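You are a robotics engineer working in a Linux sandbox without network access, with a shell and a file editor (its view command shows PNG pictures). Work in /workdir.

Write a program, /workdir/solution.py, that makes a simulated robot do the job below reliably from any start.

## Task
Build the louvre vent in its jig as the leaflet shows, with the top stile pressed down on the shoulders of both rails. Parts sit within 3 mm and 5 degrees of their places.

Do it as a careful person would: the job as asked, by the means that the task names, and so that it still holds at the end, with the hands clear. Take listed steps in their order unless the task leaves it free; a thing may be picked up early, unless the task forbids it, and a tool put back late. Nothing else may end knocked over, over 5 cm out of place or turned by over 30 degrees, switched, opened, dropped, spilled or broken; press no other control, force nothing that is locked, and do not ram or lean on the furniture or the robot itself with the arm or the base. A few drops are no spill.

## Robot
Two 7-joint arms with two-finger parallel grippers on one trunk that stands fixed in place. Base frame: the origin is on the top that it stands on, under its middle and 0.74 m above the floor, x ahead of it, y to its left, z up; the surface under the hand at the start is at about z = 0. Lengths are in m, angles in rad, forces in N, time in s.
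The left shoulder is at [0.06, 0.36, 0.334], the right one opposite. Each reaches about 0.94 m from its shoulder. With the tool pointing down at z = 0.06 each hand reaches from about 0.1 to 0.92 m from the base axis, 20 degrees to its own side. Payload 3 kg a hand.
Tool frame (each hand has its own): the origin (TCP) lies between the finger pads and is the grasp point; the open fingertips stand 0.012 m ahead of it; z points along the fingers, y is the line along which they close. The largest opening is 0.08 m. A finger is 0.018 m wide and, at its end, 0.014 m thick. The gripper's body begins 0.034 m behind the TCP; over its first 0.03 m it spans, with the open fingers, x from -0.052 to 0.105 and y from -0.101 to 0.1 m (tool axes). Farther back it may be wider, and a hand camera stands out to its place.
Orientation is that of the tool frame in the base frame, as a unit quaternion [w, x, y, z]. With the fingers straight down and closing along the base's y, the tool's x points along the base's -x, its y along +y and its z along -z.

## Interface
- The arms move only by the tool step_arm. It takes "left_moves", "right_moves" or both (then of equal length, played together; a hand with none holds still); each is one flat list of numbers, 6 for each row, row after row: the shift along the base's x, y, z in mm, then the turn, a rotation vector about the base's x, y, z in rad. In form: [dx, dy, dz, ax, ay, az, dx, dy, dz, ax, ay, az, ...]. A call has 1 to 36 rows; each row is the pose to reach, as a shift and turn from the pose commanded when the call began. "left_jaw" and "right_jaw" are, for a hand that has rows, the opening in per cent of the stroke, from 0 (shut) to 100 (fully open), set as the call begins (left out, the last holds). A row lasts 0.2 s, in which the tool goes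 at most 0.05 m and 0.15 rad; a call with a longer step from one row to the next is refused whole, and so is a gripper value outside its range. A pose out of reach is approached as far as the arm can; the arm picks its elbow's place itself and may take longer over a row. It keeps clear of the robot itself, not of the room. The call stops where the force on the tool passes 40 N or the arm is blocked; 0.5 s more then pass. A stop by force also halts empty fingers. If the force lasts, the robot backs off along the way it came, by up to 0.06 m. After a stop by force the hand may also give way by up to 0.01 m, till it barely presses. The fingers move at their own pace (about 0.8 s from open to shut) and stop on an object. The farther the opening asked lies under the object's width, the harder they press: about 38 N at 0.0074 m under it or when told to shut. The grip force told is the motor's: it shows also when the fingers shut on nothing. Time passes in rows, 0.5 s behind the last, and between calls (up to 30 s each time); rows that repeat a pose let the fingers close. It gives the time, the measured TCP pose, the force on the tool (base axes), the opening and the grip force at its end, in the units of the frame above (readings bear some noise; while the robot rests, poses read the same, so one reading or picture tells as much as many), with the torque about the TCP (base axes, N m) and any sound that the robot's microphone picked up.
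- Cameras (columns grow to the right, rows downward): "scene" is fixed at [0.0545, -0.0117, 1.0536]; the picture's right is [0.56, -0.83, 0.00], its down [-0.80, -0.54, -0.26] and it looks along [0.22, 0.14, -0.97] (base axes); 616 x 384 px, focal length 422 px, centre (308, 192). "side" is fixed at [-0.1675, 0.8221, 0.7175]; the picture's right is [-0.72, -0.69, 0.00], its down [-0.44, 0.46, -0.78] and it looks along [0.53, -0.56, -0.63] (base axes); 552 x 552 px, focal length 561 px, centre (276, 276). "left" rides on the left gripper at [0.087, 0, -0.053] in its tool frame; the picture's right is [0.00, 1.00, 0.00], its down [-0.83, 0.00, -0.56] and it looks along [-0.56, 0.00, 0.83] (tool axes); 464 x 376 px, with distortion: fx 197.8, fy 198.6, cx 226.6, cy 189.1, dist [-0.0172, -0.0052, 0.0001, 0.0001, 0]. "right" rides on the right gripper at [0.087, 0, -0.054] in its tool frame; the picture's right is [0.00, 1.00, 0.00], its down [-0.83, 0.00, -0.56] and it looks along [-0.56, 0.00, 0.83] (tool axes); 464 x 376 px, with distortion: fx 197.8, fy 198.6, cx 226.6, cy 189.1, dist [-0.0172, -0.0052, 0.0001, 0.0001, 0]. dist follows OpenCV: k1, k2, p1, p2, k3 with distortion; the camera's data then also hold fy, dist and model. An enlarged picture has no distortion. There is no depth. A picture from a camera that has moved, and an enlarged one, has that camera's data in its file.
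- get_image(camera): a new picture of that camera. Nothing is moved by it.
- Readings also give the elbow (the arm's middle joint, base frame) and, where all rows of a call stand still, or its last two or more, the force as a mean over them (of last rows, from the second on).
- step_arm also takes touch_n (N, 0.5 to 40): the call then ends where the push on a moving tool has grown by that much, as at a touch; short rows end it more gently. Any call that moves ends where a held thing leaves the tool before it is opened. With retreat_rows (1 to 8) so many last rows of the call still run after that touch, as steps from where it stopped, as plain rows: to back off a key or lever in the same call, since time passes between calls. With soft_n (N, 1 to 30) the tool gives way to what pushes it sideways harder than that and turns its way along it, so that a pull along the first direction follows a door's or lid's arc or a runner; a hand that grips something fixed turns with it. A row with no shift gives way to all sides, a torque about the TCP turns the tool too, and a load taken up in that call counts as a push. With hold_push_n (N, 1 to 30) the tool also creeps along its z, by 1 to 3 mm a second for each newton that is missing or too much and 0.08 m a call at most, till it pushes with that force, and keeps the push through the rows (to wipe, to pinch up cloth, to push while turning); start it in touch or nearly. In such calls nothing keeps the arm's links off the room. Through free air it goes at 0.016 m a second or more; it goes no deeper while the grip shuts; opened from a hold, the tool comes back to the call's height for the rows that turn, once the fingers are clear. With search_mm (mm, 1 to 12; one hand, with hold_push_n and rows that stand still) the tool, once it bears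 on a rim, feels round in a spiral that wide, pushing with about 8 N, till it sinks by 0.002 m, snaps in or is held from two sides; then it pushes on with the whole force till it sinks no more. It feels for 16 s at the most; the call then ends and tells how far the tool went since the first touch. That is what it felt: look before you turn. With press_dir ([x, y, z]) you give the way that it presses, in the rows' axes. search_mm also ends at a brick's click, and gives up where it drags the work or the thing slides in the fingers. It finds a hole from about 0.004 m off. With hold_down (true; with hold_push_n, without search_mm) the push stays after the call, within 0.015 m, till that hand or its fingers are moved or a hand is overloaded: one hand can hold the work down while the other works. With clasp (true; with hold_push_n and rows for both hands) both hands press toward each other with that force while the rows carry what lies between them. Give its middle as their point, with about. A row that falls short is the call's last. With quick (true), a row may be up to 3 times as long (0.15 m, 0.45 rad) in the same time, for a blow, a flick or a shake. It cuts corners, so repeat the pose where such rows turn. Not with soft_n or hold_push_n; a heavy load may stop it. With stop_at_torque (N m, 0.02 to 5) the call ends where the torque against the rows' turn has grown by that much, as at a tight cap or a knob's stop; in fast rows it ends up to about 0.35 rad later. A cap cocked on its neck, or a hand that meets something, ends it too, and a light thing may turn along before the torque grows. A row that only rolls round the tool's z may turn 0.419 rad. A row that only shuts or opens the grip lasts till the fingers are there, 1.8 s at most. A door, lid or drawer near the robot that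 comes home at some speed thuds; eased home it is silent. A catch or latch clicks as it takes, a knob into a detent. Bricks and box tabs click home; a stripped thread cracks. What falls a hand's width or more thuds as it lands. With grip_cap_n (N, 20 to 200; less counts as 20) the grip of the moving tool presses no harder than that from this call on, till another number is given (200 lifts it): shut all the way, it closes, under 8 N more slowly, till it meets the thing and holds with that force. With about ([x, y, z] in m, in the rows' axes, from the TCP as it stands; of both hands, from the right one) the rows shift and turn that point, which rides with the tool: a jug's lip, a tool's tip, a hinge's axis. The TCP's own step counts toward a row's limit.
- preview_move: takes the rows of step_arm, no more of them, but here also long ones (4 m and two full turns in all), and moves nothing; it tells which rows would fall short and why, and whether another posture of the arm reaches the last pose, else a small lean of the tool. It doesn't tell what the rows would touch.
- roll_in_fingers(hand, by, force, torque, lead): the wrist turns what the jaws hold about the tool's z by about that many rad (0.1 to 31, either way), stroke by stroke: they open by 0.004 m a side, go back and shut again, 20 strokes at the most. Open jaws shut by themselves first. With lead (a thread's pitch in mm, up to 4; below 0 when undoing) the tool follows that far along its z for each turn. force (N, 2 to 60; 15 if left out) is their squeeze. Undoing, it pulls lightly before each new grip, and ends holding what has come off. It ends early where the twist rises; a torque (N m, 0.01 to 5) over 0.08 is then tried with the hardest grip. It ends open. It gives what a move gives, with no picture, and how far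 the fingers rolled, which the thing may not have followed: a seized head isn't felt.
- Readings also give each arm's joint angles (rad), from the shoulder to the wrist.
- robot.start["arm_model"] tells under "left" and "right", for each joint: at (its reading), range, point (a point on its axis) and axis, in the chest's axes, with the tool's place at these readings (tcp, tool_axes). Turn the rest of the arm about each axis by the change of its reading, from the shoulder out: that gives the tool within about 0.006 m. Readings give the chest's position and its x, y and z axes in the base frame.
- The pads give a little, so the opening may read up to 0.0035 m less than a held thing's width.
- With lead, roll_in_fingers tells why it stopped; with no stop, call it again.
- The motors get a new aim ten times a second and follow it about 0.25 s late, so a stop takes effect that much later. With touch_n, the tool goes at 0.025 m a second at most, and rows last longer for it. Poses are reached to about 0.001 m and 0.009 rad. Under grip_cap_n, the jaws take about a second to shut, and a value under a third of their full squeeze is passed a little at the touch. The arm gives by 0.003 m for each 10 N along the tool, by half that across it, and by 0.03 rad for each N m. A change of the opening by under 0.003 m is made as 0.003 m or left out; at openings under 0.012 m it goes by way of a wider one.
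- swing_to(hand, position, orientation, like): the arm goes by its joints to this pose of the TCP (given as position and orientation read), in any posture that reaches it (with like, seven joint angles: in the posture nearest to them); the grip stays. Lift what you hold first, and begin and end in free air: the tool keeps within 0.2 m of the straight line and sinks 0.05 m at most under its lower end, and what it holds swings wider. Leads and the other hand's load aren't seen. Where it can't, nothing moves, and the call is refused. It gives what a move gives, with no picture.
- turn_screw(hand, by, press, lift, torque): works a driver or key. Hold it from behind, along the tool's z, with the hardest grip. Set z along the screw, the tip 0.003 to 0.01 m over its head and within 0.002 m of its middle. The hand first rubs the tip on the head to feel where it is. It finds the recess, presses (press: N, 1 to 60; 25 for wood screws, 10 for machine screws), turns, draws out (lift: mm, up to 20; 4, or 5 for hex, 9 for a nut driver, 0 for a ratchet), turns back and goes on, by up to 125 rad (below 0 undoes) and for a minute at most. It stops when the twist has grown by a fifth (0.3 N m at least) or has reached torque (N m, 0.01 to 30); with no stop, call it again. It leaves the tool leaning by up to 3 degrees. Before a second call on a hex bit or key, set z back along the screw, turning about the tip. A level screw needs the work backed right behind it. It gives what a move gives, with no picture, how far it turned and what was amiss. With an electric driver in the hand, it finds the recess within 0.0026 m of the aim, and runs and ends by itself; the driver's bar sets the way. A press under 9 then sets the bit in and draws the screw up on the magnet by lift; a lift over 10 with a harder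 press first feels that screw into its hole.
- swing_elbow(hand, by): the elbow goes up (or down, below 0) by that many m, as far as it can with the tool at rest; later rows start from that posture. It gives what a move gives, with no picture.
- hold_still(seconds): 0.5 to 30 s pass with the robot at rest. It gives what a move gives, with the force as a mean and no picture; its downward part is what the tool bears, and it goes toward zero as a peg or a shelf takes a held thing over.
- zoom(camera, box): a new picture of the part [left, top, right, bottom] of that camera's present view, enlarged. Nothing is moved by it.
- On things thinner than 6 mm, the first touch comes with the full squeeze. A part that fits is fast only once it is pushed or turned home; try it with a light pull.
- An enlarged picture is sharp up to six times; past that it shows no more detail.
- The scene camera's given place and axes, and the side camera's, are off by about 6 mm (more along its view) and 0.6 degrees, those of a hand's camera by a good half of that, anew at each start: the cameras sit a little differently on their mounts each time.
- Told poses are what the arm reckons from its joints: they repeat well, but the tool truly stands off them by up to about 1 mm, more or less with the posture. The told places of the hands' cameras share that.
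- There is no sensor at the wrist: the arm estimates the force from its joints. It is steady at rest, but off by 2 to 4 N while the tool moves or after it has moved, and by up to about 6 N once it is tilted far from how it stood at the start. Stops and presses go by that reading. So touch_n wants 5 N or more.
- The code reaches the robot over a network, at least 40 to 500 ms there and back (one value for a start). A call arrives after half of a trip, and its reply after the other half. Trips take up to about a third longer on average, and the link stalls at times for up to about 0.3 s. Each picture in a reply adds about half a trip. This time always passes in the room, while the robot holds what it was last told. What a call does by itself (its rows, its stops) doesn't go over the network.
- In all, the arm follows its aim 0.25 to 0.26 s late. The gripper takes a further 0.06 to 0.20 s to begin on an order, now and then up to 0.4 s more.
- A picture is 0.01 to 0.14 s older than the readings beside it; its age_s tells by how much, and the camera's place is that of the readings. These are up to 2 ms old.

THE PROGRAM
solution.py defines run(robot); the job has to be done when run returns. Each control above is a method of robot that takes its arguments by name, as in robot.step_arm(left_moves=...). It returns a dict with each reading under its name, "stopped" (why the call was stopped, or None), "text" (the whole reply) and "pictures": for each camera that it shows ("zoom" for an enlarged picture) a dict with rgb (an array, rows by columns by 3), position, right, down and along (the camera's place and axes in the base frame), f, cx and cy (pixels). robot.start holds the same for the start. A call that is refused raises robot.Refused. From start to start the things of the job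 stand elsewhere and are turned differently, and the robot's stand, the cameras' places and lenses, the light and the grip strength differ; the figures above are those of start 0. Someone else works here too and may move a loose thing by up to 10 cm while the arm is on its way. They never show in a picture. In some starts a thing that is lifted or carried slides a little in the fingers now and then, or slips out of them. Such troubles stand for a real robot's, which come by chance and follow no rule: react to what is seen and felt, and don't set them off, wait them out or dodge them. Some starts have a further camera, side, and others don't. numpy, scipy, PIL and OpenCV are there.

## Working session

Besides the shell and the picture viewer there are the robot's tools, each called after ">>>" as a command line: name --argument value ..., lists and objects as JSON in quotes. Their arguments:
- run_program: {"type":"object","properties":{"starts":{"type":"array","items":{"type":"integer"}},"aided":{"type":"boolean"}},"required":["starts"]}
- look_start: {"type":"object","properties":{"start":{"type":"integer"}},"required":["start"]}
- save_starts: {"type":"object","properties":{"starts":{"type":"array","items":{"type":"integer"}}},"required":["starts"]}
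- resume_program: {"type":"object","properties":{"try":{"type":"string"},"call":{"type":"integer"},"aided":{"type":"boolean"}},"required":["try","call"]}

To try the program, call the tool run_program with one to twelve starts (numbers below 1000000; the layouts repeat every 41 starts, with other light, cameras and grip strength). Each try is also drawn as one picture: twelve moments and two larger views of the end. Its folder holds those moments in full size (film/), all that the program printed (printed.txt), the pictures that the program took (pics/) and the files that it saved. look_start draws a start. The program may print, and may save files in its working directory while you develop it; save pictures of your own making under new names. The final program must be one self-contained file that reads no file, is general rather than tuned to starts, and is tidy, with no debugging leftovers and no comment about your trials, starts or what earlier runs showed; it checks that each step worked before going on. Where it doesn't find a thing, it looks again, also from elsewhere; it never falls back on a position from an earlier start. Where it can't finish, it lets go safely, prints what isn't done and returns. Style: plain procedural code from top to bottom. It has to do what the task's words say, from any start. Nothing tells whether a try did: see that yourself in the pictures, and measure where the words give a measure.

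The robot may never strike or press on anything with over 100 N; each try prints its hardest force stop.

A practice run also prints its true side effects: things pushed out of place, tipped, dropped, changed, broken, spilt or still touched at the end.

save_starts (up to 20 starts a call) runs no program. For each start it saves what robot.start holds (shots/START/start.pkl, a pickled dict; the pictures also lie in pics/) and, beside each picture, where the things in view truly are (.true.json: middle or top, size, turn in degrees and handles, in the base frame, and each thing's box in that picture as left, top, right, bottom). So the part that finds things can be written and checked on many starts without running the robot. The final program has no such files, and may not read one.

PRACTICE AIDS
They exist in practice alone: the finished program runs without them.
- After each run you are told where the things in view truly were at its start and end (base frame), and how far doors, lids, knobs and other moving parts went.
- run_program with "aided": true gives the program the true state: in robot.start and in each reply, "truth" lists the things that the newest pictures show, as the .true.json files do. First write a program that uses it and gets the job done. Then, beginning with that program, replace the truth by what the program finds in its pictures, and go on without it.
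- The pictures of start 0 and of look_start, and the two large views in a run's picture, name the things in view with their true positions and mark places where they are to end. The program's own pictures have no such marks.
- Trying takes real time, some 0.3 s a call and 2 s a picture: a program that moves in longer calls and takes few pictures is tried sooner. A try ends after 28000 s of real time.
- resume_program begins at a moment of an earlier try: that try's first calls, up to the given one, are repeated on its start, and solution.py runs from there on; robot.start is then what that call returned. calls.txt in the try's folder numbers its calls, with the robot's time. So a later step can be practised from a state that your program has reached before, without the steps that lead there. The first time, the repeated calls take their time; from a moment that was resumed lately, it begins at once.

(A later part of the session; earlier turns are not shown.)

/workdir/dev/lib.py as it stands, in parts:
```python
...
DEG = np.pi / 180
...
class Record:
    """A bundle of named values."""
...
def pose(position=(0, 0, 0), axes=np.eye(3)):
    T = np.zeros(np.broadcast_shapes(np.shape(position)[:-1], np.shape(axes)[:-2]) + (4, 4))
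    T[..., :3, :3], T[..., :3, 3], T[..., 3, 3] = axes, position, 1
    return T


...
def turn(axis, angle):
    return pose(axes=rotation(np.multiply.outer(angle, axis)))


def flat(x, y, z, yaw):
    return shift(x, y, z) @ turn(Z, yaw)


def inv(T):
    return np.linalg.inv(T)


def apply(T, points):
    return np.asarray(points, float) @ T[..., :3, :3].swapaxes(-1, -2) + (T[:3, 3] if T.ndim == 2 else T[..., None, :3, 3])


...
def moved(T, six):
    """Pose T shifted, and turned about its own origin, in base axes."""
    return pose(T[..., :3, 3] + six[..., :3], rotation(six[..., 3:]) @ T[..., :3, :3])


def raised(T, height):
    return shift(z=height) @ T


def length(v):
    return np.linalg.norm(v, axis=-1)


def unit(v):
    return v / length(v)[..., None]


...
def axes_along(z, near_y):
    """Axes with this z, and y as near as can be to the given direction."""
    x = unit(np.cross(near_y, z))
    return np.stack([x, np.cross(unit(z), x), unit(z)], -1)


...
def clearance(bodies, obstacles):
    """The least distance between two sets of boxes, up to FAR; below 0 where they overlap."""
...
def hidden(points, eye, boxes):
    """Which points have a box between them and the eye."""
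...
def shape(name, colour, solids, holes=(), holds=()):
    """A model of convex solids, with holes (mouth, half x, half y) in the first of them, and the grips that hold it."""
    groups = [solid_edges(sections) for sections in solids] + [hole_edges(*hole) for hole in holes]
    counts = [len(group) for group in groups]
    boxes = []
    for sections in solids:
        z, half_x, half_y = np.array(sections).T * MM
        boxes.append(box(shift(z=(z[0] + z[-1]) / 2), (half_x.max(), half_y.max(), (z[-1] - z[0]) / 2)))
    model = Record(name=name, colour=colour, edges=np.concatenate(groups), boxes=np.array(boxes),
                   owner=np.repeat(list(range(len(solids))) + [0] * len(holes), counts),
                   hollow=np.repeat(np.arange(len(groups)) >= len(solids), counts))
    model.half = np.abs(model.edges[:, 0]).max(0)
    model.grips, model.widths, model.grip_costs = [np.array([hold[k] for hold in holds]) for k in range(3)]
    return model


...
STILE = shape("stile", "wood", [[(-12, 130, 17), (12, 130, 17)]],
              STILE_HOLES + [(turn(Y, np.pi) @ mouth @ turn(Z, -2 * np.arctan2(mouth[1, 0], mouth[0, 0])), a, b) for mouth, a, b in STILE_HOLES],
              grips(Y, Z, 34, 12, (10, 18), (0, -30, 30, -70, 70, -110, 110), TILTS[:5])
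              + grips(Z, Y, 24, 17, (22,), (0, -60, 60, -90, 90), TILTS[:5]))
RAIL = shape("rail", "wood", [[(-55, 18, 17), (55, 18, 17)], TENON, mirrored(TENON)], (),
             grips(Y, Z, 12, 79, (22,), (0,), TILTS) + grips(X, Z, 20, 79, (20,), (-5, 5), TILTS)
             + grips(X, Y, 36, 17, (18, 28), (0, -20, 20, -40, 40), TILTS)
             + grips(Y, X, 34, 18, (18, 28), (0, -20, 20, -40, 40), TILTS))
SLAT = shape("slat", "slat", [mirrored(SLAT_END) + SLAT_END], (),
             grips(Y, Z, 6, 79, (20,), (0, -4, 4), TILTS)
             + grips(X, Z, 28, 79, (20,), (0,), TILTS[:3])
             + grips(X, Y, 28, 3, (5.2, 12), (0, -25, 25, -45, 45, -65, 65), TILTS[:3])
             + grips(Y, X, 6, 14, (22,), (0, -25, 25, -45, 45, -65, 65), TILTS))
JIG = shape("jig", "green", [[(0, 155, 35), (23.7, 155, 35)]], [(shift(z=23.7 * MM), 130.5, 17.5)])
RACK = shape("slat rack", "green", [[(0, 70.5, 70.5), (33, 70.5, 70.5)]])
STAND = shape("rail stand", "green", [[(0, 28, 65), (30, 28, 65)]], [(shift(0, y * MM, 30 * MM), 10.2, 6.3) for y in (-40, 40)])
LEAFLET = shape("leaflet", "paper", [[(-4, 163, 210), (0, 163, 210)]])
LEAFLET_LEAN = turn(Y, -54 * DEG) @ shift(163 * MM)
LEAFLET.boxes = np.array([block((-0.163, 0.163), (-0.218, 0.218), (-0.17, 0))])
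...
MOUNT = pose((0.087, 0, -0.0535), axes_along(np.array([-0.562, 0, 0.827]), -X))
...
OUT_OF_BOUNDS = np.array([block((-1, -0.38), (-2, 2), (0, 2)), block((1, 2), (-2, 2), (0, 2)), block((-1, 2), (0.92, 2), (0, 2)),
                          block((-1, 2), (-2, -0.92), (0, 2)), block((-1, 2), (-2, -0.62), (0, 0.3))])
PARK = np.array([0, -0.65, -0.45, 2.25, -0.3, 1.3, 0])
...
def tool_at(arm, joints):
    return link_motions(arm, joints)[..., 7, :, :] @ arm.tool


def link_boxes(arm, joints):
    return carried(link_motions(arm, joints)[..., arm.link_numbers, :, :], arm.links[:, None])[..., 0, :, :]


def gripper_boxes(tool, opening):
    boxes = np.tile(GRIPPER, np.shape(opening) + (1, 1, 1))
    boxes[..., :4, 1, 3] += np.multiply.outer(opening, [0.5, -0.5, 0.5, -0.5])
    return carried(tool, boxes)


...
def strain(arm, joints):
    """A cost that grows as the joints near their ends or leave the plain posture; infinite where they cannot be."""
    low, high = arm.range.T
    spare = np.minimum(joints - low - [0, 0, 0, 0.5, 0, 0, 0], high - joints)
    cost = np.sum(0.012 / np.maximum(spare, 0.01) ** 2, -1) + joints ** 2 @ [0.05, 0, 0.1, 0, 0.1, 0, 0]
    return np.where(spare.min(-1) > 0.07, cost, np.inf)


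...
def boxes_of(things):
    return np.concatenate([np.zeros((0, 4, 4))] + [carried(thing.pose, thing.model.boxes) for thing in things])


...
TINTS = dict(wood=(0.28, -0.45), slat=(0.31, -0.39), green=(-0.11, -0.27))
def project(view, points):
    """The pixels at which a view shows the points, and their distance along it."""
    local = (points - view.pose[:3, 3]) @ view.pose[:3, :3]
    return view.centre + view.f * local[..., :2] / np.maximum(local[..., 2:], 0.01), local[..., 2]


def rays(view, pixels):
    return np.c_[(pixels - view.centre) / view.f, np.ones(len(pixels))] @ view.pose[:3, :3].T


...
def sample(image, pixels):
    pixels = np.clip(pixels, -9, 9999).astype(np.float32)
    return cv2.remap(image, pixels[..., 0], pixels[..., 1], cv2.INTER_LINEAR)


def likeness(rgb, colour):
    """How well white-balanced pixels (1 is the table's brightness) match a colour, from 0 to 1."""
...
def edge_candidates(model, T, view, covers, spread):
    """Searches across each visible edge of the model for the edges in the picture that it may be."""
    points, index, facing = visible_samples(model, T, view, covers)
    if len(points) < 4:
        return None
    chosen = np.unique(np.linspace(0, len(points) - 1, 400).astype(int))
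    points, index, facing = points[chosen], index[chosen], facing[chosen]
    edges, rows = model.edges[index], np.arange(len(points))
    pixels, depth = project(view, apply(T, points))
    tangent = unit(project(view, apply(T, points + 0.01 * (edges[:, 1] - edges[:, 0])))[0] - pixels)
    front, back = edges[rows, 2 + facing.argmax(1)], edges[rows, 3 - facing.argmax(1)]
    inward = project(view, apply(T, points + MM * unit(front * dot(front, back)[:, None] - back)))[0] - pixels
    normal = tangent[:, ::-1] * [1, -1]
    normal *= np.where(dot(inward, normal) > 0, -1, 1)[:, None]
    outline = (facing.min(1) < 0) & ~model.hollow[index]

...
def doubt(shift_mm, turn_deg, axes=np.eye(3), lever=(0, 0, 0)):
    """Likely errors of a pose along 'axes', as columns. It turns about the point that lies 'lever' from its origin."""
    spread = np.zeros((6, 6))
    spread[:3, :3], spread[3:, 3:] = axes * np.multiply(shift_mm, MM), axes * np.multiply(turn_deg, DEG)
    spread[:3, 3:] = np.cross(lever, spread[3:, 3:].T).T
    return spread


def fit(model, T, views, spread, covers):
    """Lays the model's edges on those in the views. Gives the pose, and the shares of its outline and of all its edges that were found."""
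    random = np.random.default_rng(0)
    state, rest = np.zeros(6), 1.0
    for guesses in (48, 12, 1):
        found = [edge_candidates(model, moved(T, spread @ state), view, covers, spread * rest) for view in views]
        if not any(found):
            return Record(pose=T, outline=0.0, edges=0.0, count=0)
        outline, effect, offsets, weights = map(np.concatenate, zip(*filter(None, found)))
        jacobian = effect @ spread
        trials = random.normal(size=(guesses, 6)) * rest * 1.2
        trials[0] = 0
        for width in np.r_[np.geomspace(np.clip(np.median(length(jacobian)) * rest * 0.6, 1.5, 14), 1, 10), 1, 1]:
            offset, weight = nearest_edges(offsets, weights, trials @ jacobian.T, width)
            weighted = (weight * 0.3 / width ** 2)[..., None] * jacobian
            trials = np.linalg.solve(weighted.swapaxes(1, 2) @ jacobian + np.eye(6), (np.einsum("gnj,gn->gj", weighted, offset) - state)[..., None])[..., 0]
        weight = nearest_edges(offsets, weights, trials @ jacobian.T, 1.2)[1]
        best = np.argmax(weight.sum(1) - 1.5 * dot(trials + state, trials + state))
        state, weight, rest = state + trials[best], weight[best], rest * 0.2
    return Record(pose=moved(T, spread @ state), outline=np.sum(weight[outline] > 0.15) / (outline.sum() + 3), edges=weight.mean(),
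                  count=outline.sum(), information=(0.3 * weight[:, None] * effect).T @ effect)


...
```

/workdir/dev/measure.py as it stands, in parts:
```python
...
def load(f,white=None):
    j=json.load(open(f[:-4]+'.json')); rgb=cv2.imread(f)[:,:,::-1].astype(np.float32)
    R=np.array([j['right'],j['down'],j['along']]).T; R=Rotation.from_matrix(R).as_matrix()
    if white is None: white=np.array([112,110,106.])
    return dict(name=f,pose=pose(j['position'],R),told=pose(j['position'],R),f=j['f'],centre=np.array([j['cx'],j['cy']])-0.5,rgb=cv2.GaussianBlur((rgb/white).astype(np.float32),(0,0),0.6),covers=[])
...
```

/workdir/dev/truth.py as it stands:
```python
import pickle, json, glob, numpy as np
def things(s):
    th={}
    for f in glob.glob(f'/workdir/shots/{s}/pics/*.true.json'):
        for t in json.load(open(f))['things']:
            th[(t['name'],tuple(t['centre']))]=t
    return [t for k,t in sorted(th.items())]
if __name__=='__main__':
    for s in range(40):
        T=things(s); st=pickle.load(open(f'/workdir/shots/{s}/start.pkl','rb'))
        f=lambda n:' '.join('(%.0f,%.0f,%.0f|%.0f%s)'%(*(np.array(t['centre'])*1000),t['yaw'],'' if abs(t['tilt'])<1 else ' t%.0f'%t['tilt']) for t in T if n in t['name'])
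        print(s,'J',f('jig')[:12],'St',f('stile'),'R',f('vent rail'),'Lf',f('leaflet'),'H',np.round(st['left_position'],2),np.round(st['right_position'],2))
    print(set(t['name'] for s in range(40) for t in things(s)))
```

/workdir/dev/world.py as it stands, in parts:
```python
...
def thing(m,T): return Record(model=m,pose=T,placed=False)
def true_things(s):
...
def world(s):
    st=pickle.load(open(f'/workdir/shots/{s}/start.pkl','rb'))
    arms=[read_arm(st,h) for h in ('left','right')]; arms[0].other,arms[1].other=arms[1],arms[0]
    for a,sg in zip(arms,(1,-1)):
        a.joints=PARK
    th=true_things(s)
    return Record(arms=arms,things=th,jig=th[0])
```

View /workdir/view/g.png

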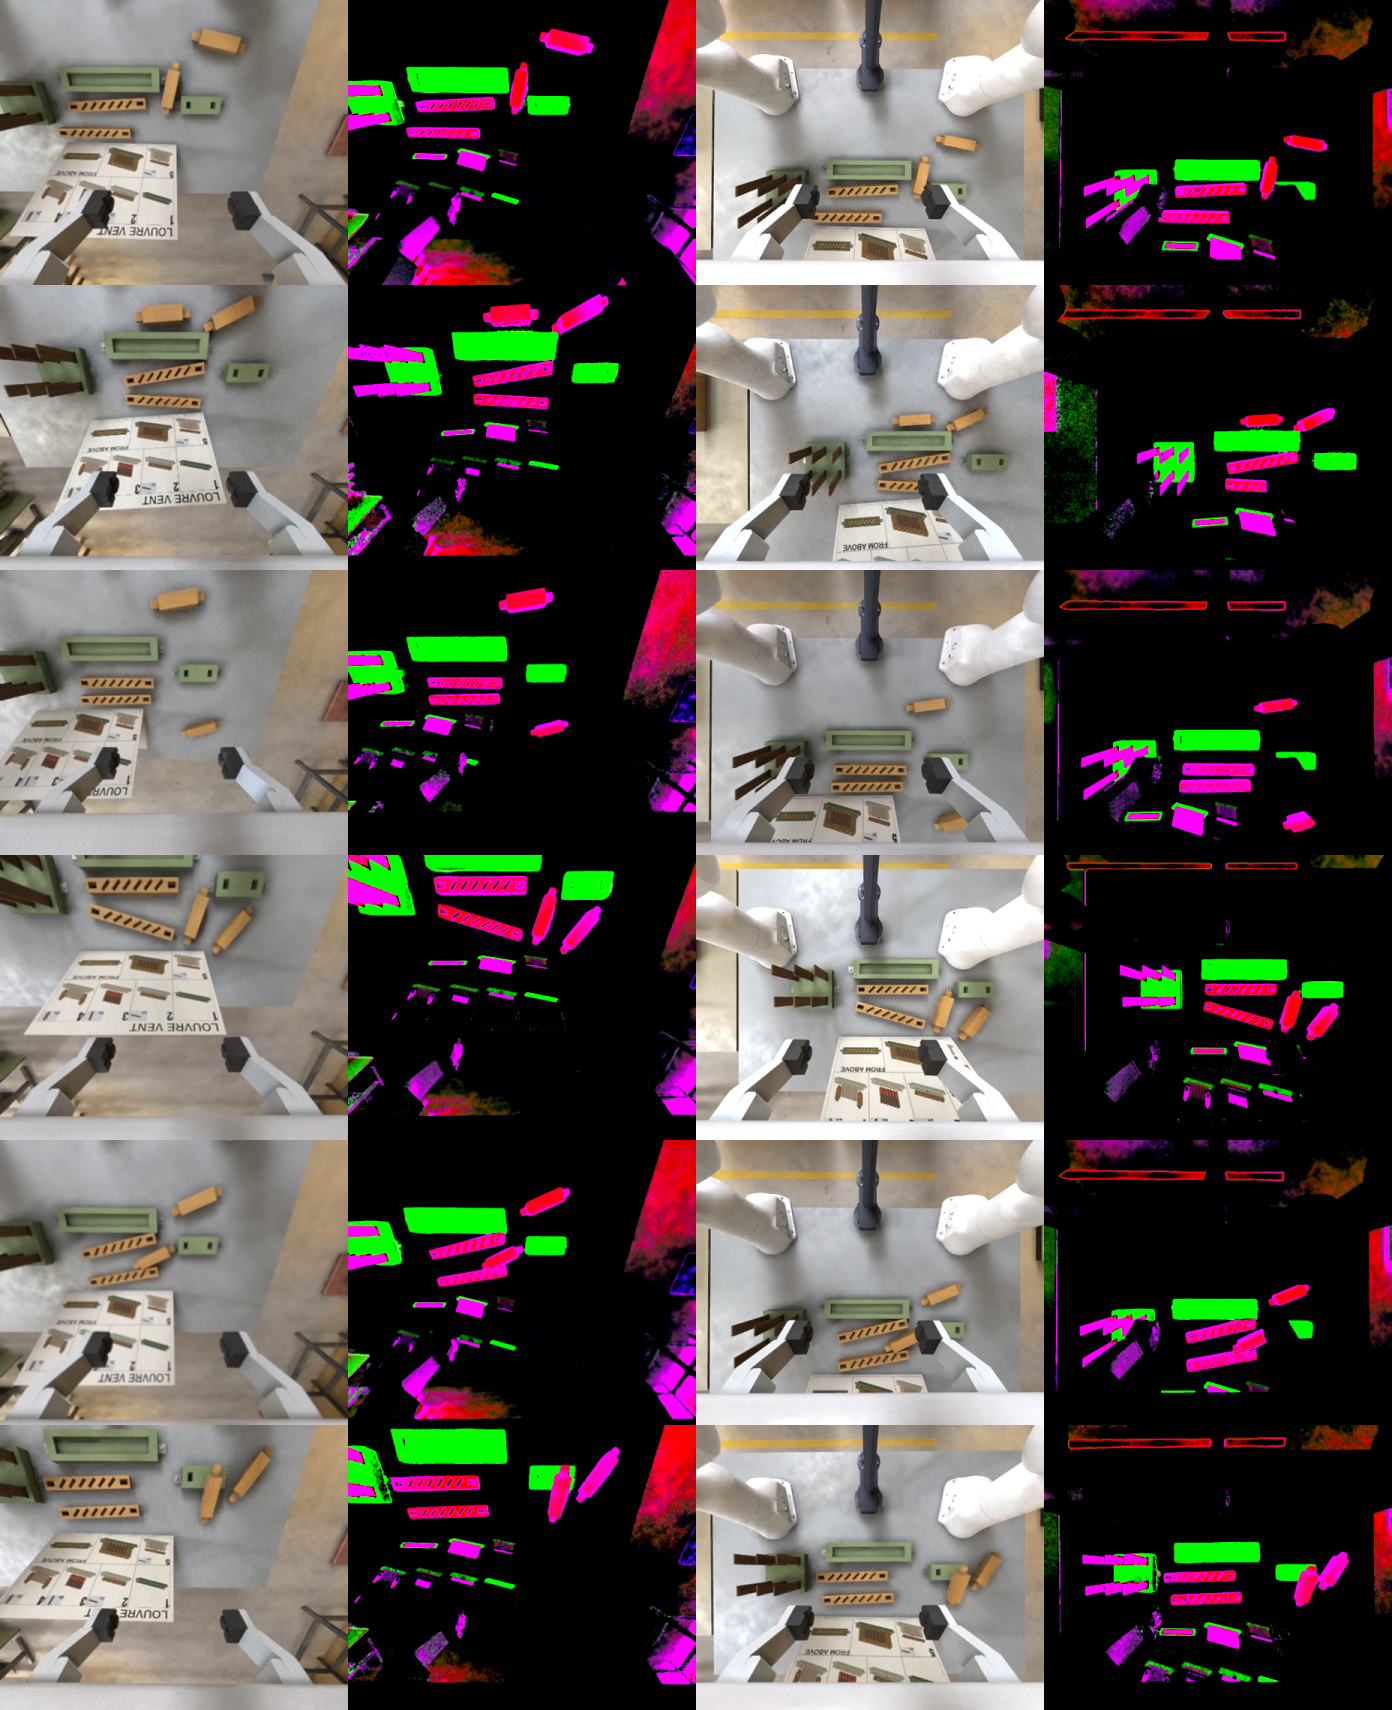

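```bash
cd /workdir && python3 - <<'E'
import re
p='src/e_fit.py'; s=open(p).read()
s=s.replace('''            return Record(pose=T, outline=0.0, edges=0.0, count=0)''','''            return Record(pose=T, outline=0.0, merit=-np.inf, count=0)''')
s=s.replace('''    return Record(pose=moved(T, spread @ state), outline=np.sum(weight[outline] > 0.15) / (outline.sum() + 3), edges=weight.mean(),
                  count=outline.sum(),''','''    return Record(pose=moved(T, spread @ state), outline=np.sum(weight[outline] > 0.15) / (outline.sum() + 3), merit=np.sum(weight - 0.12),
                  count=outline.sum(),''')
s=s.replace('''Gives the pose, and the shares of its outline and of all its edges that were found."""''','''Gives the pose, the share of its outline that was found, and a merit."""''')
s=s.replace('''    chosen = np.unique(np.linspace(0, len(points) - 1, 400).astype(int))
    points, index, facing = points[chosen], index[chosen], facing[chosen]
''','')
open(p,'w').write(s)
E
cat > src/f_find.py <<'E'


# ---------------------------------------------------------------- finding things

def masked(view, boxes):
    """The pixels in which the view shows any of the boxes."""
    height, width = view.rgb.shape[:2]
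    pixels = np.stack(np.meshgrid(np.arange(1, width, 3), np.arange(1, height, 3)), -1)
    mask = hidden(view.pose[:3, 3] + 2 * rays(view, pixels.reshape(-1, 2)), view.pose[:3, 3], boxes)
    return cv2.resize(mask.reshape(pixels.shape[:2]).astype(np.float32), (width, height)) > 0.2


def evidence(view, model, known):
    """How each pixel speaks for a further thing of this kind, from -1 to 1. For the leaflet it is the contrast of the print."""
    if model is LEAFLET:
        grey = np.log(view.rgb[..., 2] + 0.1)
        result = np.tanh(8 * (cv2.GaussianBlur(grey, (0, 0), 1.5) - cv2.GaussianBlur(grey, (0, 0), 7)))
    else:
        match = {colour: likeness(view.rgb, colour) for colour in TINTS}
        result = match[model.colour] * (1 - 0.6 * cv2.GaussianBlur(match[model.colour], (0, 0), view.f / 10)) + np.maximum.reduce(list(match.values())) - 1
        known = [thing for thing in known if (thing.model.colour == "green") == (model.colour == "green")]
    result[masked(view, np.concatenate([view.covers, boxes_of(known)]))] = 0
    return cv2.GaussianBlur(result.astype(np.float32), (0, 0), 1)


def reach_down(model, T):
    """How far the part reaches below its middle."""
    return -(T[..., 2, :3] @ model.edges[~model.hollow, 0].T).min(-1)


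def lying(model, states):
    """Poses for rows of x, y, height of the lowest point, yaw, pitch and roll."""
    x, y, lift, yaw, pitch, roll = np.moveaxis(states, -1, 0)
    T = flat(x, y, lift, yaw) @ turn(Y, pitch) @ turn(X, roll) @ model.rest
    return T if model is LEAFLET else raised(T, reach_down(model, T))


def search(model, views, known):
    """The poses at which a further thing of this kind best explains the views, best first."""
    random, count = np.random.default_rng(len(known)), 12000
    maps = [evidence(view, model, known) for view in views]
    edges = model.edges[~model.hollow, :2]
    lengths = length(edges[:, 1] - edges[:, 0])
    spots = np.stack([np.interp(np.linspace(0, lengths.sum(), 40), np.c_[lengths.cumsum() - lengths, lengths.cumsum() - 1e-9].ravel(), edges[..., k].ravel())
                      for k in range(3)], -1) * 0.92
    free = np.array([1, 1, 1, 1, 1, 1] if len(model.grips) else [1, 1, 0, 1, 0, 0])
    states = random.uniform((0.1, -0.5, -0.25, -np.pi, -np.pi / 2, -np.pi / 2), (0.8, 0.6, 0.15, np.pi, np.pi / 2, np.pi / 2), (count, 6)) * free
    states[:, 2] = np.maximum(states[:, 2], 0) ** 2 / 0.15
    states[::2, 2:] = states[::2, 2:] * [0, 1, 0, 0] + np.outer(random.integers(2, size=count // 2), [0, 0, 0, np.pi / 2]) * free[2:]
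    if model is LEAFLET:
        states[:, 3] /= 5
        spots = random.uniform(-0.9, 0.9, (250, 3)) * model.half
    else:
        eyes, ways = [], []
        for view, image in zip(views, maps):
            ways.append(rays(view, np.argwhere(image > 0.3)[:, ::-1]))
            eyes.append(np.tile(view.pose[:3, 3], (len(ways[-1]), 1)))
        eyes, ways = np.concatenate(eyes), np.concatenate(ways)
        on_table = np.flatnonzero((ways[:, 2] < 0) & np.all(np.abs((eyes - ways * (eyes / ways)[:, 2:])[:, :2] - [0.35, 0.08]) < [0.5, 0.68], 1))
        if not len(on_table):
            return []
        chosen = random.choice(on_table, count)
        states[:, :2] = (eyes[chosen] + ways[chosen] * ((lying(model, states)[:, 2, 3] - eyes[chosen, 2]) / ways[chosen, 2])[:, None])[:, :2]

    def rate(states):
        points = apply(lying(model, states), spots)
        values = np.array([sample(image, project(view, points)[0]) for view, image in zip(views, maps)])
        score = (values.sum(0) ** 2 - (values ** 2).sum(0)).mean(1) if model is LEAFLET else values.mean((0, 2))
        return score - 0.02 * np.tanh(states[:, 2] / 0.01 + np.abs(states[:, 4]) / 0.1) - 0.3 * states[:, 2]

    def best_apart(states, scores, most):
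        poses, kept = lying(model, states), []
        marks = np.c_[poses[:, :3, 3], 0.03 * np.cos(2 * states[:, 3]), 0.03 * np.sin(2 * states[:, 3])]
        while len(kept) < most and np.isfinite(scores).any():
            kept.append(scores.argmax())
            scores = np.where(length(marks - marks[kept[-1]]) < 0.03, -np.inf, scores)
        return states[kept]

    states = best_apart(states, rate(states), 40)
    for size in np.geomspace(1, 0.1, 16):
        steps = random.normal(size=(len(states), 24, 6)) * [0.015, 0.015, 0.015, 0.15, 0.2, 0.4] * free * size
        tried = states[:, None] + steps * (random.random(steps.shape) < np.linspace(0, 0.9, 24)[:, None])
        tried[..., 2] = np.maximum(tried[..., 2], 0)
        states = tried[np.arange(len(tried)), rate(tried.reshape(-1, 6)).reshape(len(tried), -1).argmax(1)]
    return lying(model, best_apart(states, rate(states), 4))


def covers_for(job, thing):
    """The boxes that may hide a thing. A pocket that it sits in hides what lies under its rim."""
    return boxes_of([other for other in job.things if other is not thing])


def measure(model, T, views, covers, rough=1.0):
    """Fits a thing that stands or lies somewhere near T, trying each way that it may be rolled."""
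    level = doubt(np.array([3, 3, 1.5]) * rough, np.array([0.2, 0.2, 2]) * rough)
    if not len(model.grips):
        return fit(model, T, views, level * ([[1.5], [4], [1], [1], [1], [1]] if model is LEAFLET else 1), covers)
    T = T @ inv(model.rest)
    square = pose(T[:3, 3], axes_along(Z, np.cross(Z, T[:3, 0]) + 1e-9))
    tilted = pose(T[:3, 3], axes_along(np.cross(T[:3, 0], square[:3, 1]), square[:3, 1]))
    rolls = turn(X, np.arange(8 // len(model.symmetries)) * np.pi / 2) @ model.rest
    results = []
    for roll in rolls:
        if abs(T[2, 0]) < 0.2 and T[2, 3] < 0.04:
            results.append(fit(model, raised(square @ roll, reach_down(model, roll) - T[2, 3]), views, level, covers))
            results[-1].merit *= 1.15
    if not results or max(result.outline for result in results) < 0.7:
        for start in np.concatenate([T @ rolls, tilted @ rolls]):
            results.append(fit(model, start, views, doubt(3 * rough, np.array([10, 2, 2]) * rough, T[:3, :3]), covers))
    return max(results, key=lambda result: result.merit)
E
python3 - <<'E'
p='/workdir/src/b_kit.py'; s=open(p).read()
s=s.replace('''    model.half = np.abs(model.edges[:, 0]).max(0)
''','''    model.half = np.abs(model.edges[:, 0]).max(0)
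    model.rest = turn(Y, np.pi / 2) if model.half.argmax() == 2 else np.eye(4)
''')
s=s.replace("LEAFLET_LEAN = turn","LEAFLET.rest = turn")
open(p,'w').write(s)
p='/workdir/dev/world.py'; s=open(p).read()
s=s.replace("LEAFLET_LEAN","LEAFLET.rest"); open(p,'w').write(s)
E
cat > build.sh <<'E'
#!/bin/sh
cd /workdir/src && cat [a-z]_*.py > ../dev/lib.py
E
chmod +x build.sh && ./build.sh && cat > dev/t_find.py <<'E'
import sys,pickle,time
from world import *
np.seterr(all='ignore'); np.set_printoptions(precision=1,suppress=True,linewidth=200)
def err(m,T,truth):
    best=None
    for t in truth:
        if t.model is m:
            P=t.pose@(turn(Y,np.pi/2) if m is RAIL and 0 else np.eye(4))
            d=(T[:3,3]-P[:3,3])*1000
            if best is None or length(d)<length(best): best=d
    return best
for s in sys.argv[1:]:
    views=[Record(**v) for v in pickle.load(open(f'/workdir/runs/012_start{s}/views.pkl','rb'))]
    truth=true_things(int(s)); job=Record(things=[])
    print('start',s)
    for m in (JIG,RACK,STAND,LEAFLET,STILE,STILE,RAIL,RAIL):
        t0=time.time(); C=search(m,views,job.things); t1=time.time()
        R=[measure(m,T,views,boxes_of(job.things),1.5) for T in C]
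        k=int(np.argmax([r.merit for r in R])); r=R[k]
        print('  %-12s'%m.name,k,'search err',err(m,C[k],truth),'fit err',err(m,r.pose,truth),'zaxis',r.pose[2,:3],' '.join('%.2f/%.0f'%(r.outline,r.merit) for r in R),'t %.1f %.1f'%(t1-t0,time.time()-t1))
        job.things.append(thing(m,r.pose))
        if m is RACK: job.things+=[t for t in truth if t.model is SLAT]
E
cd dev && OMP_NUM_THREADS=1 python3 t_find.py 0 31 20
```

```text
start 0
  jig          0 search err [4.6 4.1 0. ] fit err [-4.9 -0.6 -0.7] zaxis [-0.  0.  1.] 0.69/183 0.30/5 0.44/87 0.33/21 t 0.9 0.4
  slat rack    1 search err [ 2.1 -1.5  0. ] fit err [-3.2 -0.9 -1.6] zaxis [-0. -0.  1.] 0.56/60 0.64/63 0.20/-1 0.13/-5 t 0.7 0.2
  rail stand   0 search err [-2.5 -0.1  0. ] fit err [-4.8 -1.5  0.2] zaxis [-0. -0.  1.] 0.68/59 0.25/-7 0.17/-1 0.32/-5 t 0.8 0.1
  leaflet      3 search err [-4.8 36.   0. ] fit err [-5.4 -4.3  1.2] zaxis [0.8 0.  0.6] 0.34/5 0.31/1 0.37/8 0.62/52 t 2.3 0.3
  stile        0 search err [-3.2 -3.4  8.4] fit err [-5.7 -2.3 -0.3] zaxis [ 0. -0.  1.] 0.69/221 0.79/214 0.60/113 0.55/104 t 0.8 2.5
  stile        0 search err [-3.9 -0.7  8.5] fit err [-6.  -1.2  0.3] zaxis [-0.  0.  1.] 0.79/214 0.67/160 0.35/17 0.52/17 t 0.9 1.7
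  rail         1 search err [-0.9 -7.4  8.1] fit err [-4.3 -1.1  1.4] zaxis [ 0.  1. -0.] 0.72/55 0.88/68 0.59/22 0.31/9 t 0.8 0.5
  rail         0 search err [-3.  -0.5  3.9] fit err [-4.5 -0.9  0.2] zaxis [-0.  1.  0.] 0.72/55 0.52/25 0.50/27 0.46/24 t 0.9 0.6
start 31
  jig          0 search err [-4.9 -2.   0. ] fit err [-6.2  2.4  2.1] zaxis [0. 0. 1.] 0.93/196 0.60/112 0.32/-7 0.21/-4 t 0.8 0.4
  slat rack    0 search err [-4.9  3.2  0. ] fit err [-4.4  1.6 -0.1] zaxis [0. 0. 1.] 0.54/46 0.55/45 0.22/2 0.33/11 t 0.8 0.2
  rail stand   0 search err [0.4 2.8 0. ] fit err [0.6 2.7 1.2] zaxis [0. 0. 1.] 0.55/41 0.26/-0 0.14/-11 0.21/-5 t 0.8 0.2
  leaflet      0 search err [-16.3  11.7   0. ] fit err [-5.2 -0.1  1.5] zaxis [0.8 0.  0.6] 0.81/54 0.40/36 0.41/36 0.36/23 t 2.7 0.3
  stile        0 search err [-3.7  4.9  6. ] fit err [-3.8  2.1  0.8] zaxis [-0.  0.  1.] 0.96/277 0.91/249 0.83/227 0.75/131 t 0.8 1.2
  stile        0 search err [-3.7  4.2  5.8] fit err [-5.5  2.9  0.5] zaxis [-0. -0.  1.] 0.91/249 0.74/133 0.41/32 0.34/19 t 0.8 2.1
  rail         2 search err [-1.6  1.   3.2] fit err [ 1.5 -0.6  0.3] zaxis [ 0.  1. -0.] 0.88/74 0.47/18 0.80/77 0.38/11 t 0.8 0.7
  rail         0 search err [-4.2 -0.7  6.7] fit err [-0.9  1.   2.4] zaxis [-0.   0.9 -0.4] 0.88/74 0.52/28 0.43/15 0.25/5 t 0.9 0.7
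start 20
  jig          0 search err [ 2.5 -2.2  0. ] fit err [ 1.3 -6.   0.4] zaxis [ 0. -0.  1.] 0.98/261 0.64/151 0.61/132 0.77/186 t 0.7 0.4
  slat rack    0 search err [ 1.7 -6.1  0. ] fit err [-0.7 -5.4  0.4] zaxis [-0. -0.  1.] 0.59/46 0.59/46 0.31/1 t 0.7 0.1
  rail stand   0 search err [ 4.3 -5.1  0. ] fit err [ 4.2 -6.2 -0.4] zaxis [ 0. -0.  1.] 0.88/73 0.45/13 0.28/1 0.69/36 t 0.8 0.2
  leaflet      3 search err [-5.2  0.7 -0. ] fit err [ 0.2 -2.8  1.4] zaxis [0.8 0.  0.6] 0.30/2 0.28/4 0.44/21 0.70/52 t 2.6 0.2
  stile        0 search err [ 1.5 -7.5  6.4] fit err [ 0.9 -6.  -1.6] zaxis [-0. -0.  1.] 0.92/291 0.86/277 0.72/107 0.68/193 t 1.0 1.9
  stile        0 search err [ 0.8 -5.7  8.4] fit err [ 0.4 -5.5 -1.5] zaxis [-0. -0.  1.] 0.86/276 0.72/109 0.65/206 0.70/80 t 0.9 1.7
  rail         0 search err [ 4.6 -5.   1.1] fit err [ 2.8 -5.4 -1.9] zaxis [0. 1. 0.] 0.92/89 0.90/83 0.70/50 0.37/13 t 0.9 0.7
  rail         0 search err [ 2.5 -2.6  1.1] fit err [ 3.1 -6.1 -0.3] zaxis [-0.  1. -0.] 0.90/82 0.72/50 0.39/16 0.47/27 t 0.9 1.0
```

```bash
cd /workdir/dev && cat > t_park.py <<'E'
from world import *
np.set_printoptions(precision=2,suppress=True,linewidth=200)
job=world(0)
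for a in job.arms:
    T=tool_at(a,PARK); C=T@MOUNT
    print(a.name,'tool',T[:3,3],'z',T[:3,2],'cam',C[:3,3],'along',C[:3,2])
    v=Record(pose=C,f=197.8,centre=np.array([226.6,189.1]))
    P=np.array([[x,y,z] for x in (0.135,0.335) for y in (-0.13,0.28) for z in (0.03,0.25)])
    print(np.c_[P,project(v,P)[0],hidden(P,C[:3,3],np.concatenate([gripper_boxes(T,0.08)[:5],link_boxes(a,PARK)[:4],a.base]))])
    print(a.range.T)
E
python3 t_park.py; cat x4.py; cat x2.py | head -70
```

```text
left tool [0.4  0.6  0.49] z [ 0.17  0.1  -0.98] cam [0.31 0.56 0.53] along [ 0.66  0.26 -0.7 ]
[[     0.14     -0.13      0.03  -2089.78  -2189.09      0.  ]
 [     0.14     -0.13      0.25 -11663.94  -9070.52      0.  ]
 [     0.14      0.28      0.03    -49.99   -477.62      0.  ]
 [     0.14      0.28      0.25  -4032.89  -7326.89      0.  ]
 [     0.34     -0.13      0.03   -498.39   -337.35      0.  ]
 [     0.34     -0.13      0.25  -4205.8   -2026.95      0.  ]
 [     0.34      0.28      0.03     29.91    -83.99      0.  ]
 [     0.34      0.28      0.25   -181.52   -166.13      0.  ]]
[[-2.86 -1.73 -2.86  0.1  -2.86 -0.58 -3.65]
 [ 2.86  1.73  2.86  3.04  2.86  3.12  2.08]]
right tool [ 0.4  -0.6   0.49] z [ 0.17 -0.1  -0.98] cam [ 0.31 -0.56  0.53] along [ 0.66 -0.26 -0.7 ]
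[[     0.14     -0.13      0.03    827.57   -749.67      0.  ]
 [     0.14     -0.13      0.25   7286.85  -7967.12      0.  ]
 [     0.14      0.28      0.03  11960.55 -10090.45      0.  ]
 [     0.14      0.28      0.25  14917.77  -9711.13      0.  ]
 [     0.34     -0.13      0.03    564.95   -151.92      0.  ]
 [     0.34     -0.13      0.25   1085.25   -374.39      0.  ]
 [     0.34      0.28      0.03   1341.06   -524.16      0.  ]
 [     0.34      0.28      0.25  16250.81  -7063.01      0.  ]]
[[-2.86 -1.73 -2.86  0.1  -2.86 -0.58 -3.65]
 [ 2.86  1.73  2.86  3.04  2.86  3.12  2.08]]
def truth(robot,name,h='right'):
    r=robot.get_image(camera=h)
    t=r['truth']; t=t['things'] if isinstance(t,dict) else t
    out=[x for x in t if name in x['name']]
    print('   ',[(x['centre'],x['yaw'],x['tilt']) for x in out]); return out
def drag(robot,h,x,y,z,yaw,dx,dy,dyaw,n,name):
    move(h,[down(x,y,z+0.06,yaw),down(x,y,z+0.02,yaw)],label=None,**{h+'_jaw':0})
    move(h,down(x,y,z+0.008,yaw),step=0.003,touch_n=5,label='touch')
    z=told(h)[2,3]; print(z)
    move(h,down(x+dx,y+dy,z,yaw+dyaw),step=0.008,hold_push_n=n,label='drag')
    move(h,raised(S[h],0.12),label=None); truth(robot,name,h)
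def run(robot):
    begin(robot); h='right'
    move('left',down(0.35,0.6,0.36,20),label=None)
    move(h,[down(0.42,-0.1,0.3,0),down(0.42,0.126,0.3,0)],label=None); truth(robot,'stile')
    drag(robot,h,0.434,0.126,0.024,0,0.0,-0.04,0,6,'stile')
    drag(robot,h,0.510,0.138-0.075,0.024,0,-0.02,0,0,6,'stile')
    drag(robot,'left',0.287,0.608,0.034,20,0.06,0,0,6,'rail')
    move('left',down(0.35,0.6,0.36,20),label=None)
    x,y=0.368,-0.096
    move(h,[raised(S[h],0.15),down(x,y,0.3,0),down(x,y,0.19,0)],right_jaw=25,label=None)
    move(h,down(x,y,0.153,0),step=0.02,label=None); jaw(h,0)
    move(h,[raised(S[h],0.05),down(0.30,-0.05,0.2,0),down(0.30,-0.05,0.135,0,-30)]); jaw(h,40)
    move(h,down(0.30,-0.05,0.3,0,25)); s=[t for t in truth(robot,'slat') if t['centre'][2]<0.04]
    if s:
        x,y,_=s[0]['centre']; print(s[0])
        drag(robot,h,x,y,0.006,30,0.0,0.05,0,6,'slat')
        s=[t for t in truth(robot,'slat') if t['centre'][2]<0.04]; x,y,_=s[0]['centre']
        drag(robot,h,x,y,0.006,30,0.0,-0.05,20,10,'slat')
def run(robot):
    begin(robot); h='right'
    move('left',down(0.35,0.6,0.36,20),label=None)
    move(h,[down(0.45,-0.1,0.3,0),down(0.434,0.1265,0.3,81.44),down(0.434,0.1265,0.08,81.44)],right_jaw=62)
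    move(h,down(0.434,0.1265,0.02,81.44),step=0.02)
    jaw(h,0)
    O=flat(0.4341,0.1265,0.012,81.44*DEG); G=inv(told(h))@O
    J=flat(0.335,0.15,0.018,90*DEG)
    move(h,[raised(S[h],0.06),raised(J,0.035)@inv(G)])
    v=view(h,apply(told(h),[0,0,0.076]),1); O2,q=fit(STILE,told(h)@G,[v],uncertainty([2,2,2],[1,1,1])); print(q,np.round(difference(told(h)@G,O2)*1000,1)); draw(v,[(STILE,O2)],'a_stile')
    G=inv(told(h))@O2
    move(h,raised(J,0.022)@inv(G))
    move(h,raised(J,-0.005)@inv(G),step=0.003,touch_n=10,label='seat')
    print('stile at',(told(h)@G)[:3,3])
    jaw(h,50)
    move(h,raised(S[h],0.12))
    v=view(h,J[:3,3],1.5); B,q=fit(STILE,J,[v],uncertainty([2,2,3],[.2,.2,1]),boxes_of(JIG,flat(0.335,0.15,0,90*DEG))); print(q,B[:3,3],heading(B)/DEG); draw(v,[(STILE,B)],'a_stile2')
    move(h,raised(S[h],0.18))
    cov=boxes_of(JIG,flat(0.335,0.15,0,90*DEG))
    for k,(x,y) in enumerate([(0.368,-0.0945),(0.368,-0.1465),(0.368,-0.206),(0.4525,-0.1012),(0.4523,-0.1465),(0.4522,-0.1992)]):
        move(h,[down(x,y,0.33,0),down(x,y,0.19,0)],right_jaw=25,label=None)
        move(h,down(x,y,0.153,0),step=0.02,label=None)
        jaw(h,0)
        G=shift(0,0,0.068)@turn(Y,np.pi)
        P=B@SLOTS[5-k]@shift(0,0,0.055); P=P@turn(Z,np.pi) if P[0,0]<0 else P
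        move(h,[raised(S[h],0.04)],step=0.01,label='lift')
        move(h,[raised(S[h],0.14),raised(P,0.175)@inv(G),raised(P,0.04)@inv(G)],label=None)
        v=view(h,apply(told(h),[0,0,0.12]),2.5); O2,q=fit(SLAT,told(h)@G,[v],uncertainty([1,1,1],[.5,1.5,.5],told(h)[:3,:3],told(h)[:3,3]-(told(h)@G)[:3,3])); G=inv(told(h))@O2
        B2,q2=fit(STILE,B,[v],uncertainty([1,1,.3],[.1,.1,.3]),cov+boxes_of(SLAT,O2)); print('slat',round(q,2),np.round(apply(G,[0,0,-0.079])*1000,1),np.round(G[:3,2],3),'stile',round(q2,2),np.round(difference(B,B2)*1000,1)); draw(v,[(STILE,B2),(SLAT,O2)],f'b_slat{k}')
        P=moved(P,np.r_[difference(B,B2)[:2],0,0,0,0])
        move(h,raised(P,0.027)@inv(G),label='above')
        move(h,raised(P,-0.004)@inv(G),step=0.003,touch_n=6,label='seat')
        print('slat z',(told(h)@G)[:3,3]-P[:3,3])
        jaw(h,13)
        move(h,raised(S[h],0.04),step=0.02,label=None); move(h,raised(S[h],0.13),label=None)
        cov+=boxes_of(SLAT,P)
    move(h,down(0.40,0.15,0.34,0,25)); v=view(h,[0.335,0.15,0.16],2.2)
    res=[]
    for k in range(6):
        P=B@SLOTS[k]@shift(0,0,0.055); O2,q=fit(SLAT,P,[v],uncertainty([.3,.3,.3],[1.5,1,.5],P[:3,:3],[0,0,-0.067])); res.append((SLAT,O2)); print(k,round(q,2),np.round(apply(inv(P)@O2,[0,0,0.079])*1000,1))
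    draw(v,res,'c_all'); cshot('side',[0.335,0.15,0.1],3)
```

```bash
cd /workdir/dev && cat > t_park2.py <<'E'
from world import *
np.set_printoptions(precision=2,suppress=True,linewidth=200)
job=world(0); a=job.arms[0]
def res(w):
    q=np.r_[PARK[:4]+w[3:],w[:3]]; C=tool_at(a,q)@MOUNT@turn(X,12*DEG)
    d=unit(np.array([0.235,0.0,0.12])-C[:3,3])
    return np.r_[10*(d-C[:3,2]),0.3*(w[:3]-PARK[4:]),3*w[3:]]
for init in ([0,1.3,1.5],[0,1.3,-1.5],[-1,1.5,0],[1,1.5,0]):
    w=least_squares(res,np.r_[init,0,0,0,0]).x; q=np.r_[PARK[:4]+w[3:],w[:3]]
    T=tool_at(a,q); print(q,'tool',T[:3,3],'z',T[:3,2],'cam',(T@MOUNT)[:3,3],length(res(w)))
for Q in ([0,-0.65,-0.45,2.25,0.3,1.55,-1.3],):
  Q=np.array(Q)
  for a in job.arms:
    T=tool_at(a,Q); C=T@MOUNT
    print(a.name,'tool',T[:3,3],'z',T[:3,2],'cam',C[:3,3],'along',C[:3,2])
E
python3 t_park2.py
```

```text
[ 0.   -0.65 -0.45  2.26  0.41  2.12 -0.17] tool [0.29 0.4  0.51] z [-0.36 -0.7  -0.62] cam [0.23 0.45 0.57] 0.33075250591003735
[ 0.   -0.65 -0.45  2.26  0.41  2.12 -0.17] tool [0.29 0.4  0.51] z [-0.36 -0.7  -0.62] cam [0.23 0.45 0.57] 0.3307525059000885
[ 0.   -0.65 -0.45  2.26  0.41  2.12 -0.17] tool [0.29 0.4  0.51] z [-0.36 -0.7  -0.62] cam [0.23 0.45 0.57] 0.33075250591353217
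[ 0.   -0.65 -0.45  2.26  0.41  2.12 -0.17] tool [0.29 0.4  0.51] z [-0.36 -0.7  -0.62] cam [0.23 0.45 0.57] 0.33075250590739386
left tool [0.4  0.47 0.5 ] z [ 0.14 -0.52 -0.84] cam [0.34 0.56 0.5 ] along [ 0.43 -0.8  -0.42]
right tool [ 0.4  -0.47  0.5 ] z [ 0.14  0.52 -0.84] cam [ 0.34 -0.56  0.5 ] along [ 0.43  0.8  -0.42]
```

```bash
cd /workdir/dev && cat > t_park2.py <<'E'
from world import *
np.set_printoptions(precision=2,suppress=True,linewidth=200)
job=world(0); a=job.arms[0]
def res(q):
    T=tool_at(a,q); C=T@MOUNT@turn(X,-2*DEG)
    d=unit(np.array([0.235,0.0,0.1])-C[:3,3])
    return np.r_[10*(d-C[:3,2]),0.3*(q[4:]-PARK[4:]),2*(q[:4]-PARK[:4]),15*(T[:3,3]-[0.33,0.55,0.48])]
q=least_squares(res,PARK+[0,0,0,0,0,0,-1.5]).x
print(q)
Q=np.round(q*20)/20; print(Q)
for a in job.arms:
    T=tool_at(a,Q); C=T@MOUNT
    print(a.name,'tool',T[:3,3],'z',T[:3,2],'cam',C[:3,3],'along',C[:3,2], strain(a,Q))
    v=Record(pose=C,f=197.8,centre=np.array([226.6,189.1]))
    P=np.array([[x,y,z] for x in (0.135,0.335) for y in (-0.13,0.28) for z in (0.03,0.25)])
    print(np.c_[P,project(v,P)[0],hidden(P,C[:3,3],np.concatenate([gripper_boxes(T,0.08)[:5],link_boxes(a,Q)[:4],a.base]))])
    print(link_boxes(a,Q)[:,:3,3].T, clearance(np.concatenate([link_boxes(a,Q),gripper_boxes(T,0.08)]),OUT_OF_BOUNDS))
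E
python3 t_park2.py
```

```text
[-0.01 -0.62 -0.53  2.17 -0.01  1.81 -2.03]
[-0.   -0.6  -0.55  2.15 -0.    1.8  -2.05]
left tool [0.33 0.55 0.48] z [-0.12 -0.38 -0.92] cam [0.34 0.65 0.5 ] along [-0.11 -0.83 -0.54] 0.0716582891219637
[[  0.14  -0.13   0.03 204.93 195.71   0.  ]
 [  0.14  -0.13   0.25 196.39 241.74   0.  ]
 [  0.14   0.28   0.03 182.18 123.05   0.  ]
 [  0.14   0.28   0.25 161.5  184.16   0.  ]
 [  0.34  -0.13   0.03 247.92 197.73   0.  ]
 [  0.34  -0.13   0.25 245.7  245.43   0.  ]
 [  0.34   0.28   0.03 250.36 123.33   0.  ]
 [  0.34   0.28   0.25 247.09 187.7    0.  ]]
[[ 0.06 -0.03 -0.06  0.11  0.21  0.31  0.35  0.35]
 [ 0.36  0.36  0.4   0.51  0.5   0.59  0.62  0.6 ]
 [ 0.33  0.46  0.63  0.7   0.72  0.63  0.65  0.6 ]] 0.03
right tool [ 0.33 -0.55  0.48] z [-0.12  0.38 -0.92] cam [ 0.34 -0.65  0.5 ] along [-0.11  0.83 -0.54] 0.0716582891219637
[[  0.14  -0.13   0.03 260.16 157.8    0.  ]
 [  0.14  -0.13   0.25 274.24 213.     0.  ]
 [  0.14   0.28   0.03 243.65 210.52   0.  ]
 [  0.14   0.28   0.25 250.45 252.27   0.  ]
 [  0.34  -0.13   0.03 204.05 159.2    0.  ]
 [  0.34  -0.13   0.25 206.85 216.93   0.  ]
 [  0.34   0.28   0.03 205.8  212.63   0.  ]
 [  0.34   0.28   0.25 207.78 255.71   0.  ]]
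[[ 0.06 -0.03 -0.06  0.11  0.21  0.31  0.35  0.35]
 [-0.36 -0.36 -0.4  -0.51 -0.5  -0.59 -0.62 -0.6 ]
 [ 0.33  0.46  0.63  0.7   0.72  0.63  0.65  0.6 ]] 0.03
```

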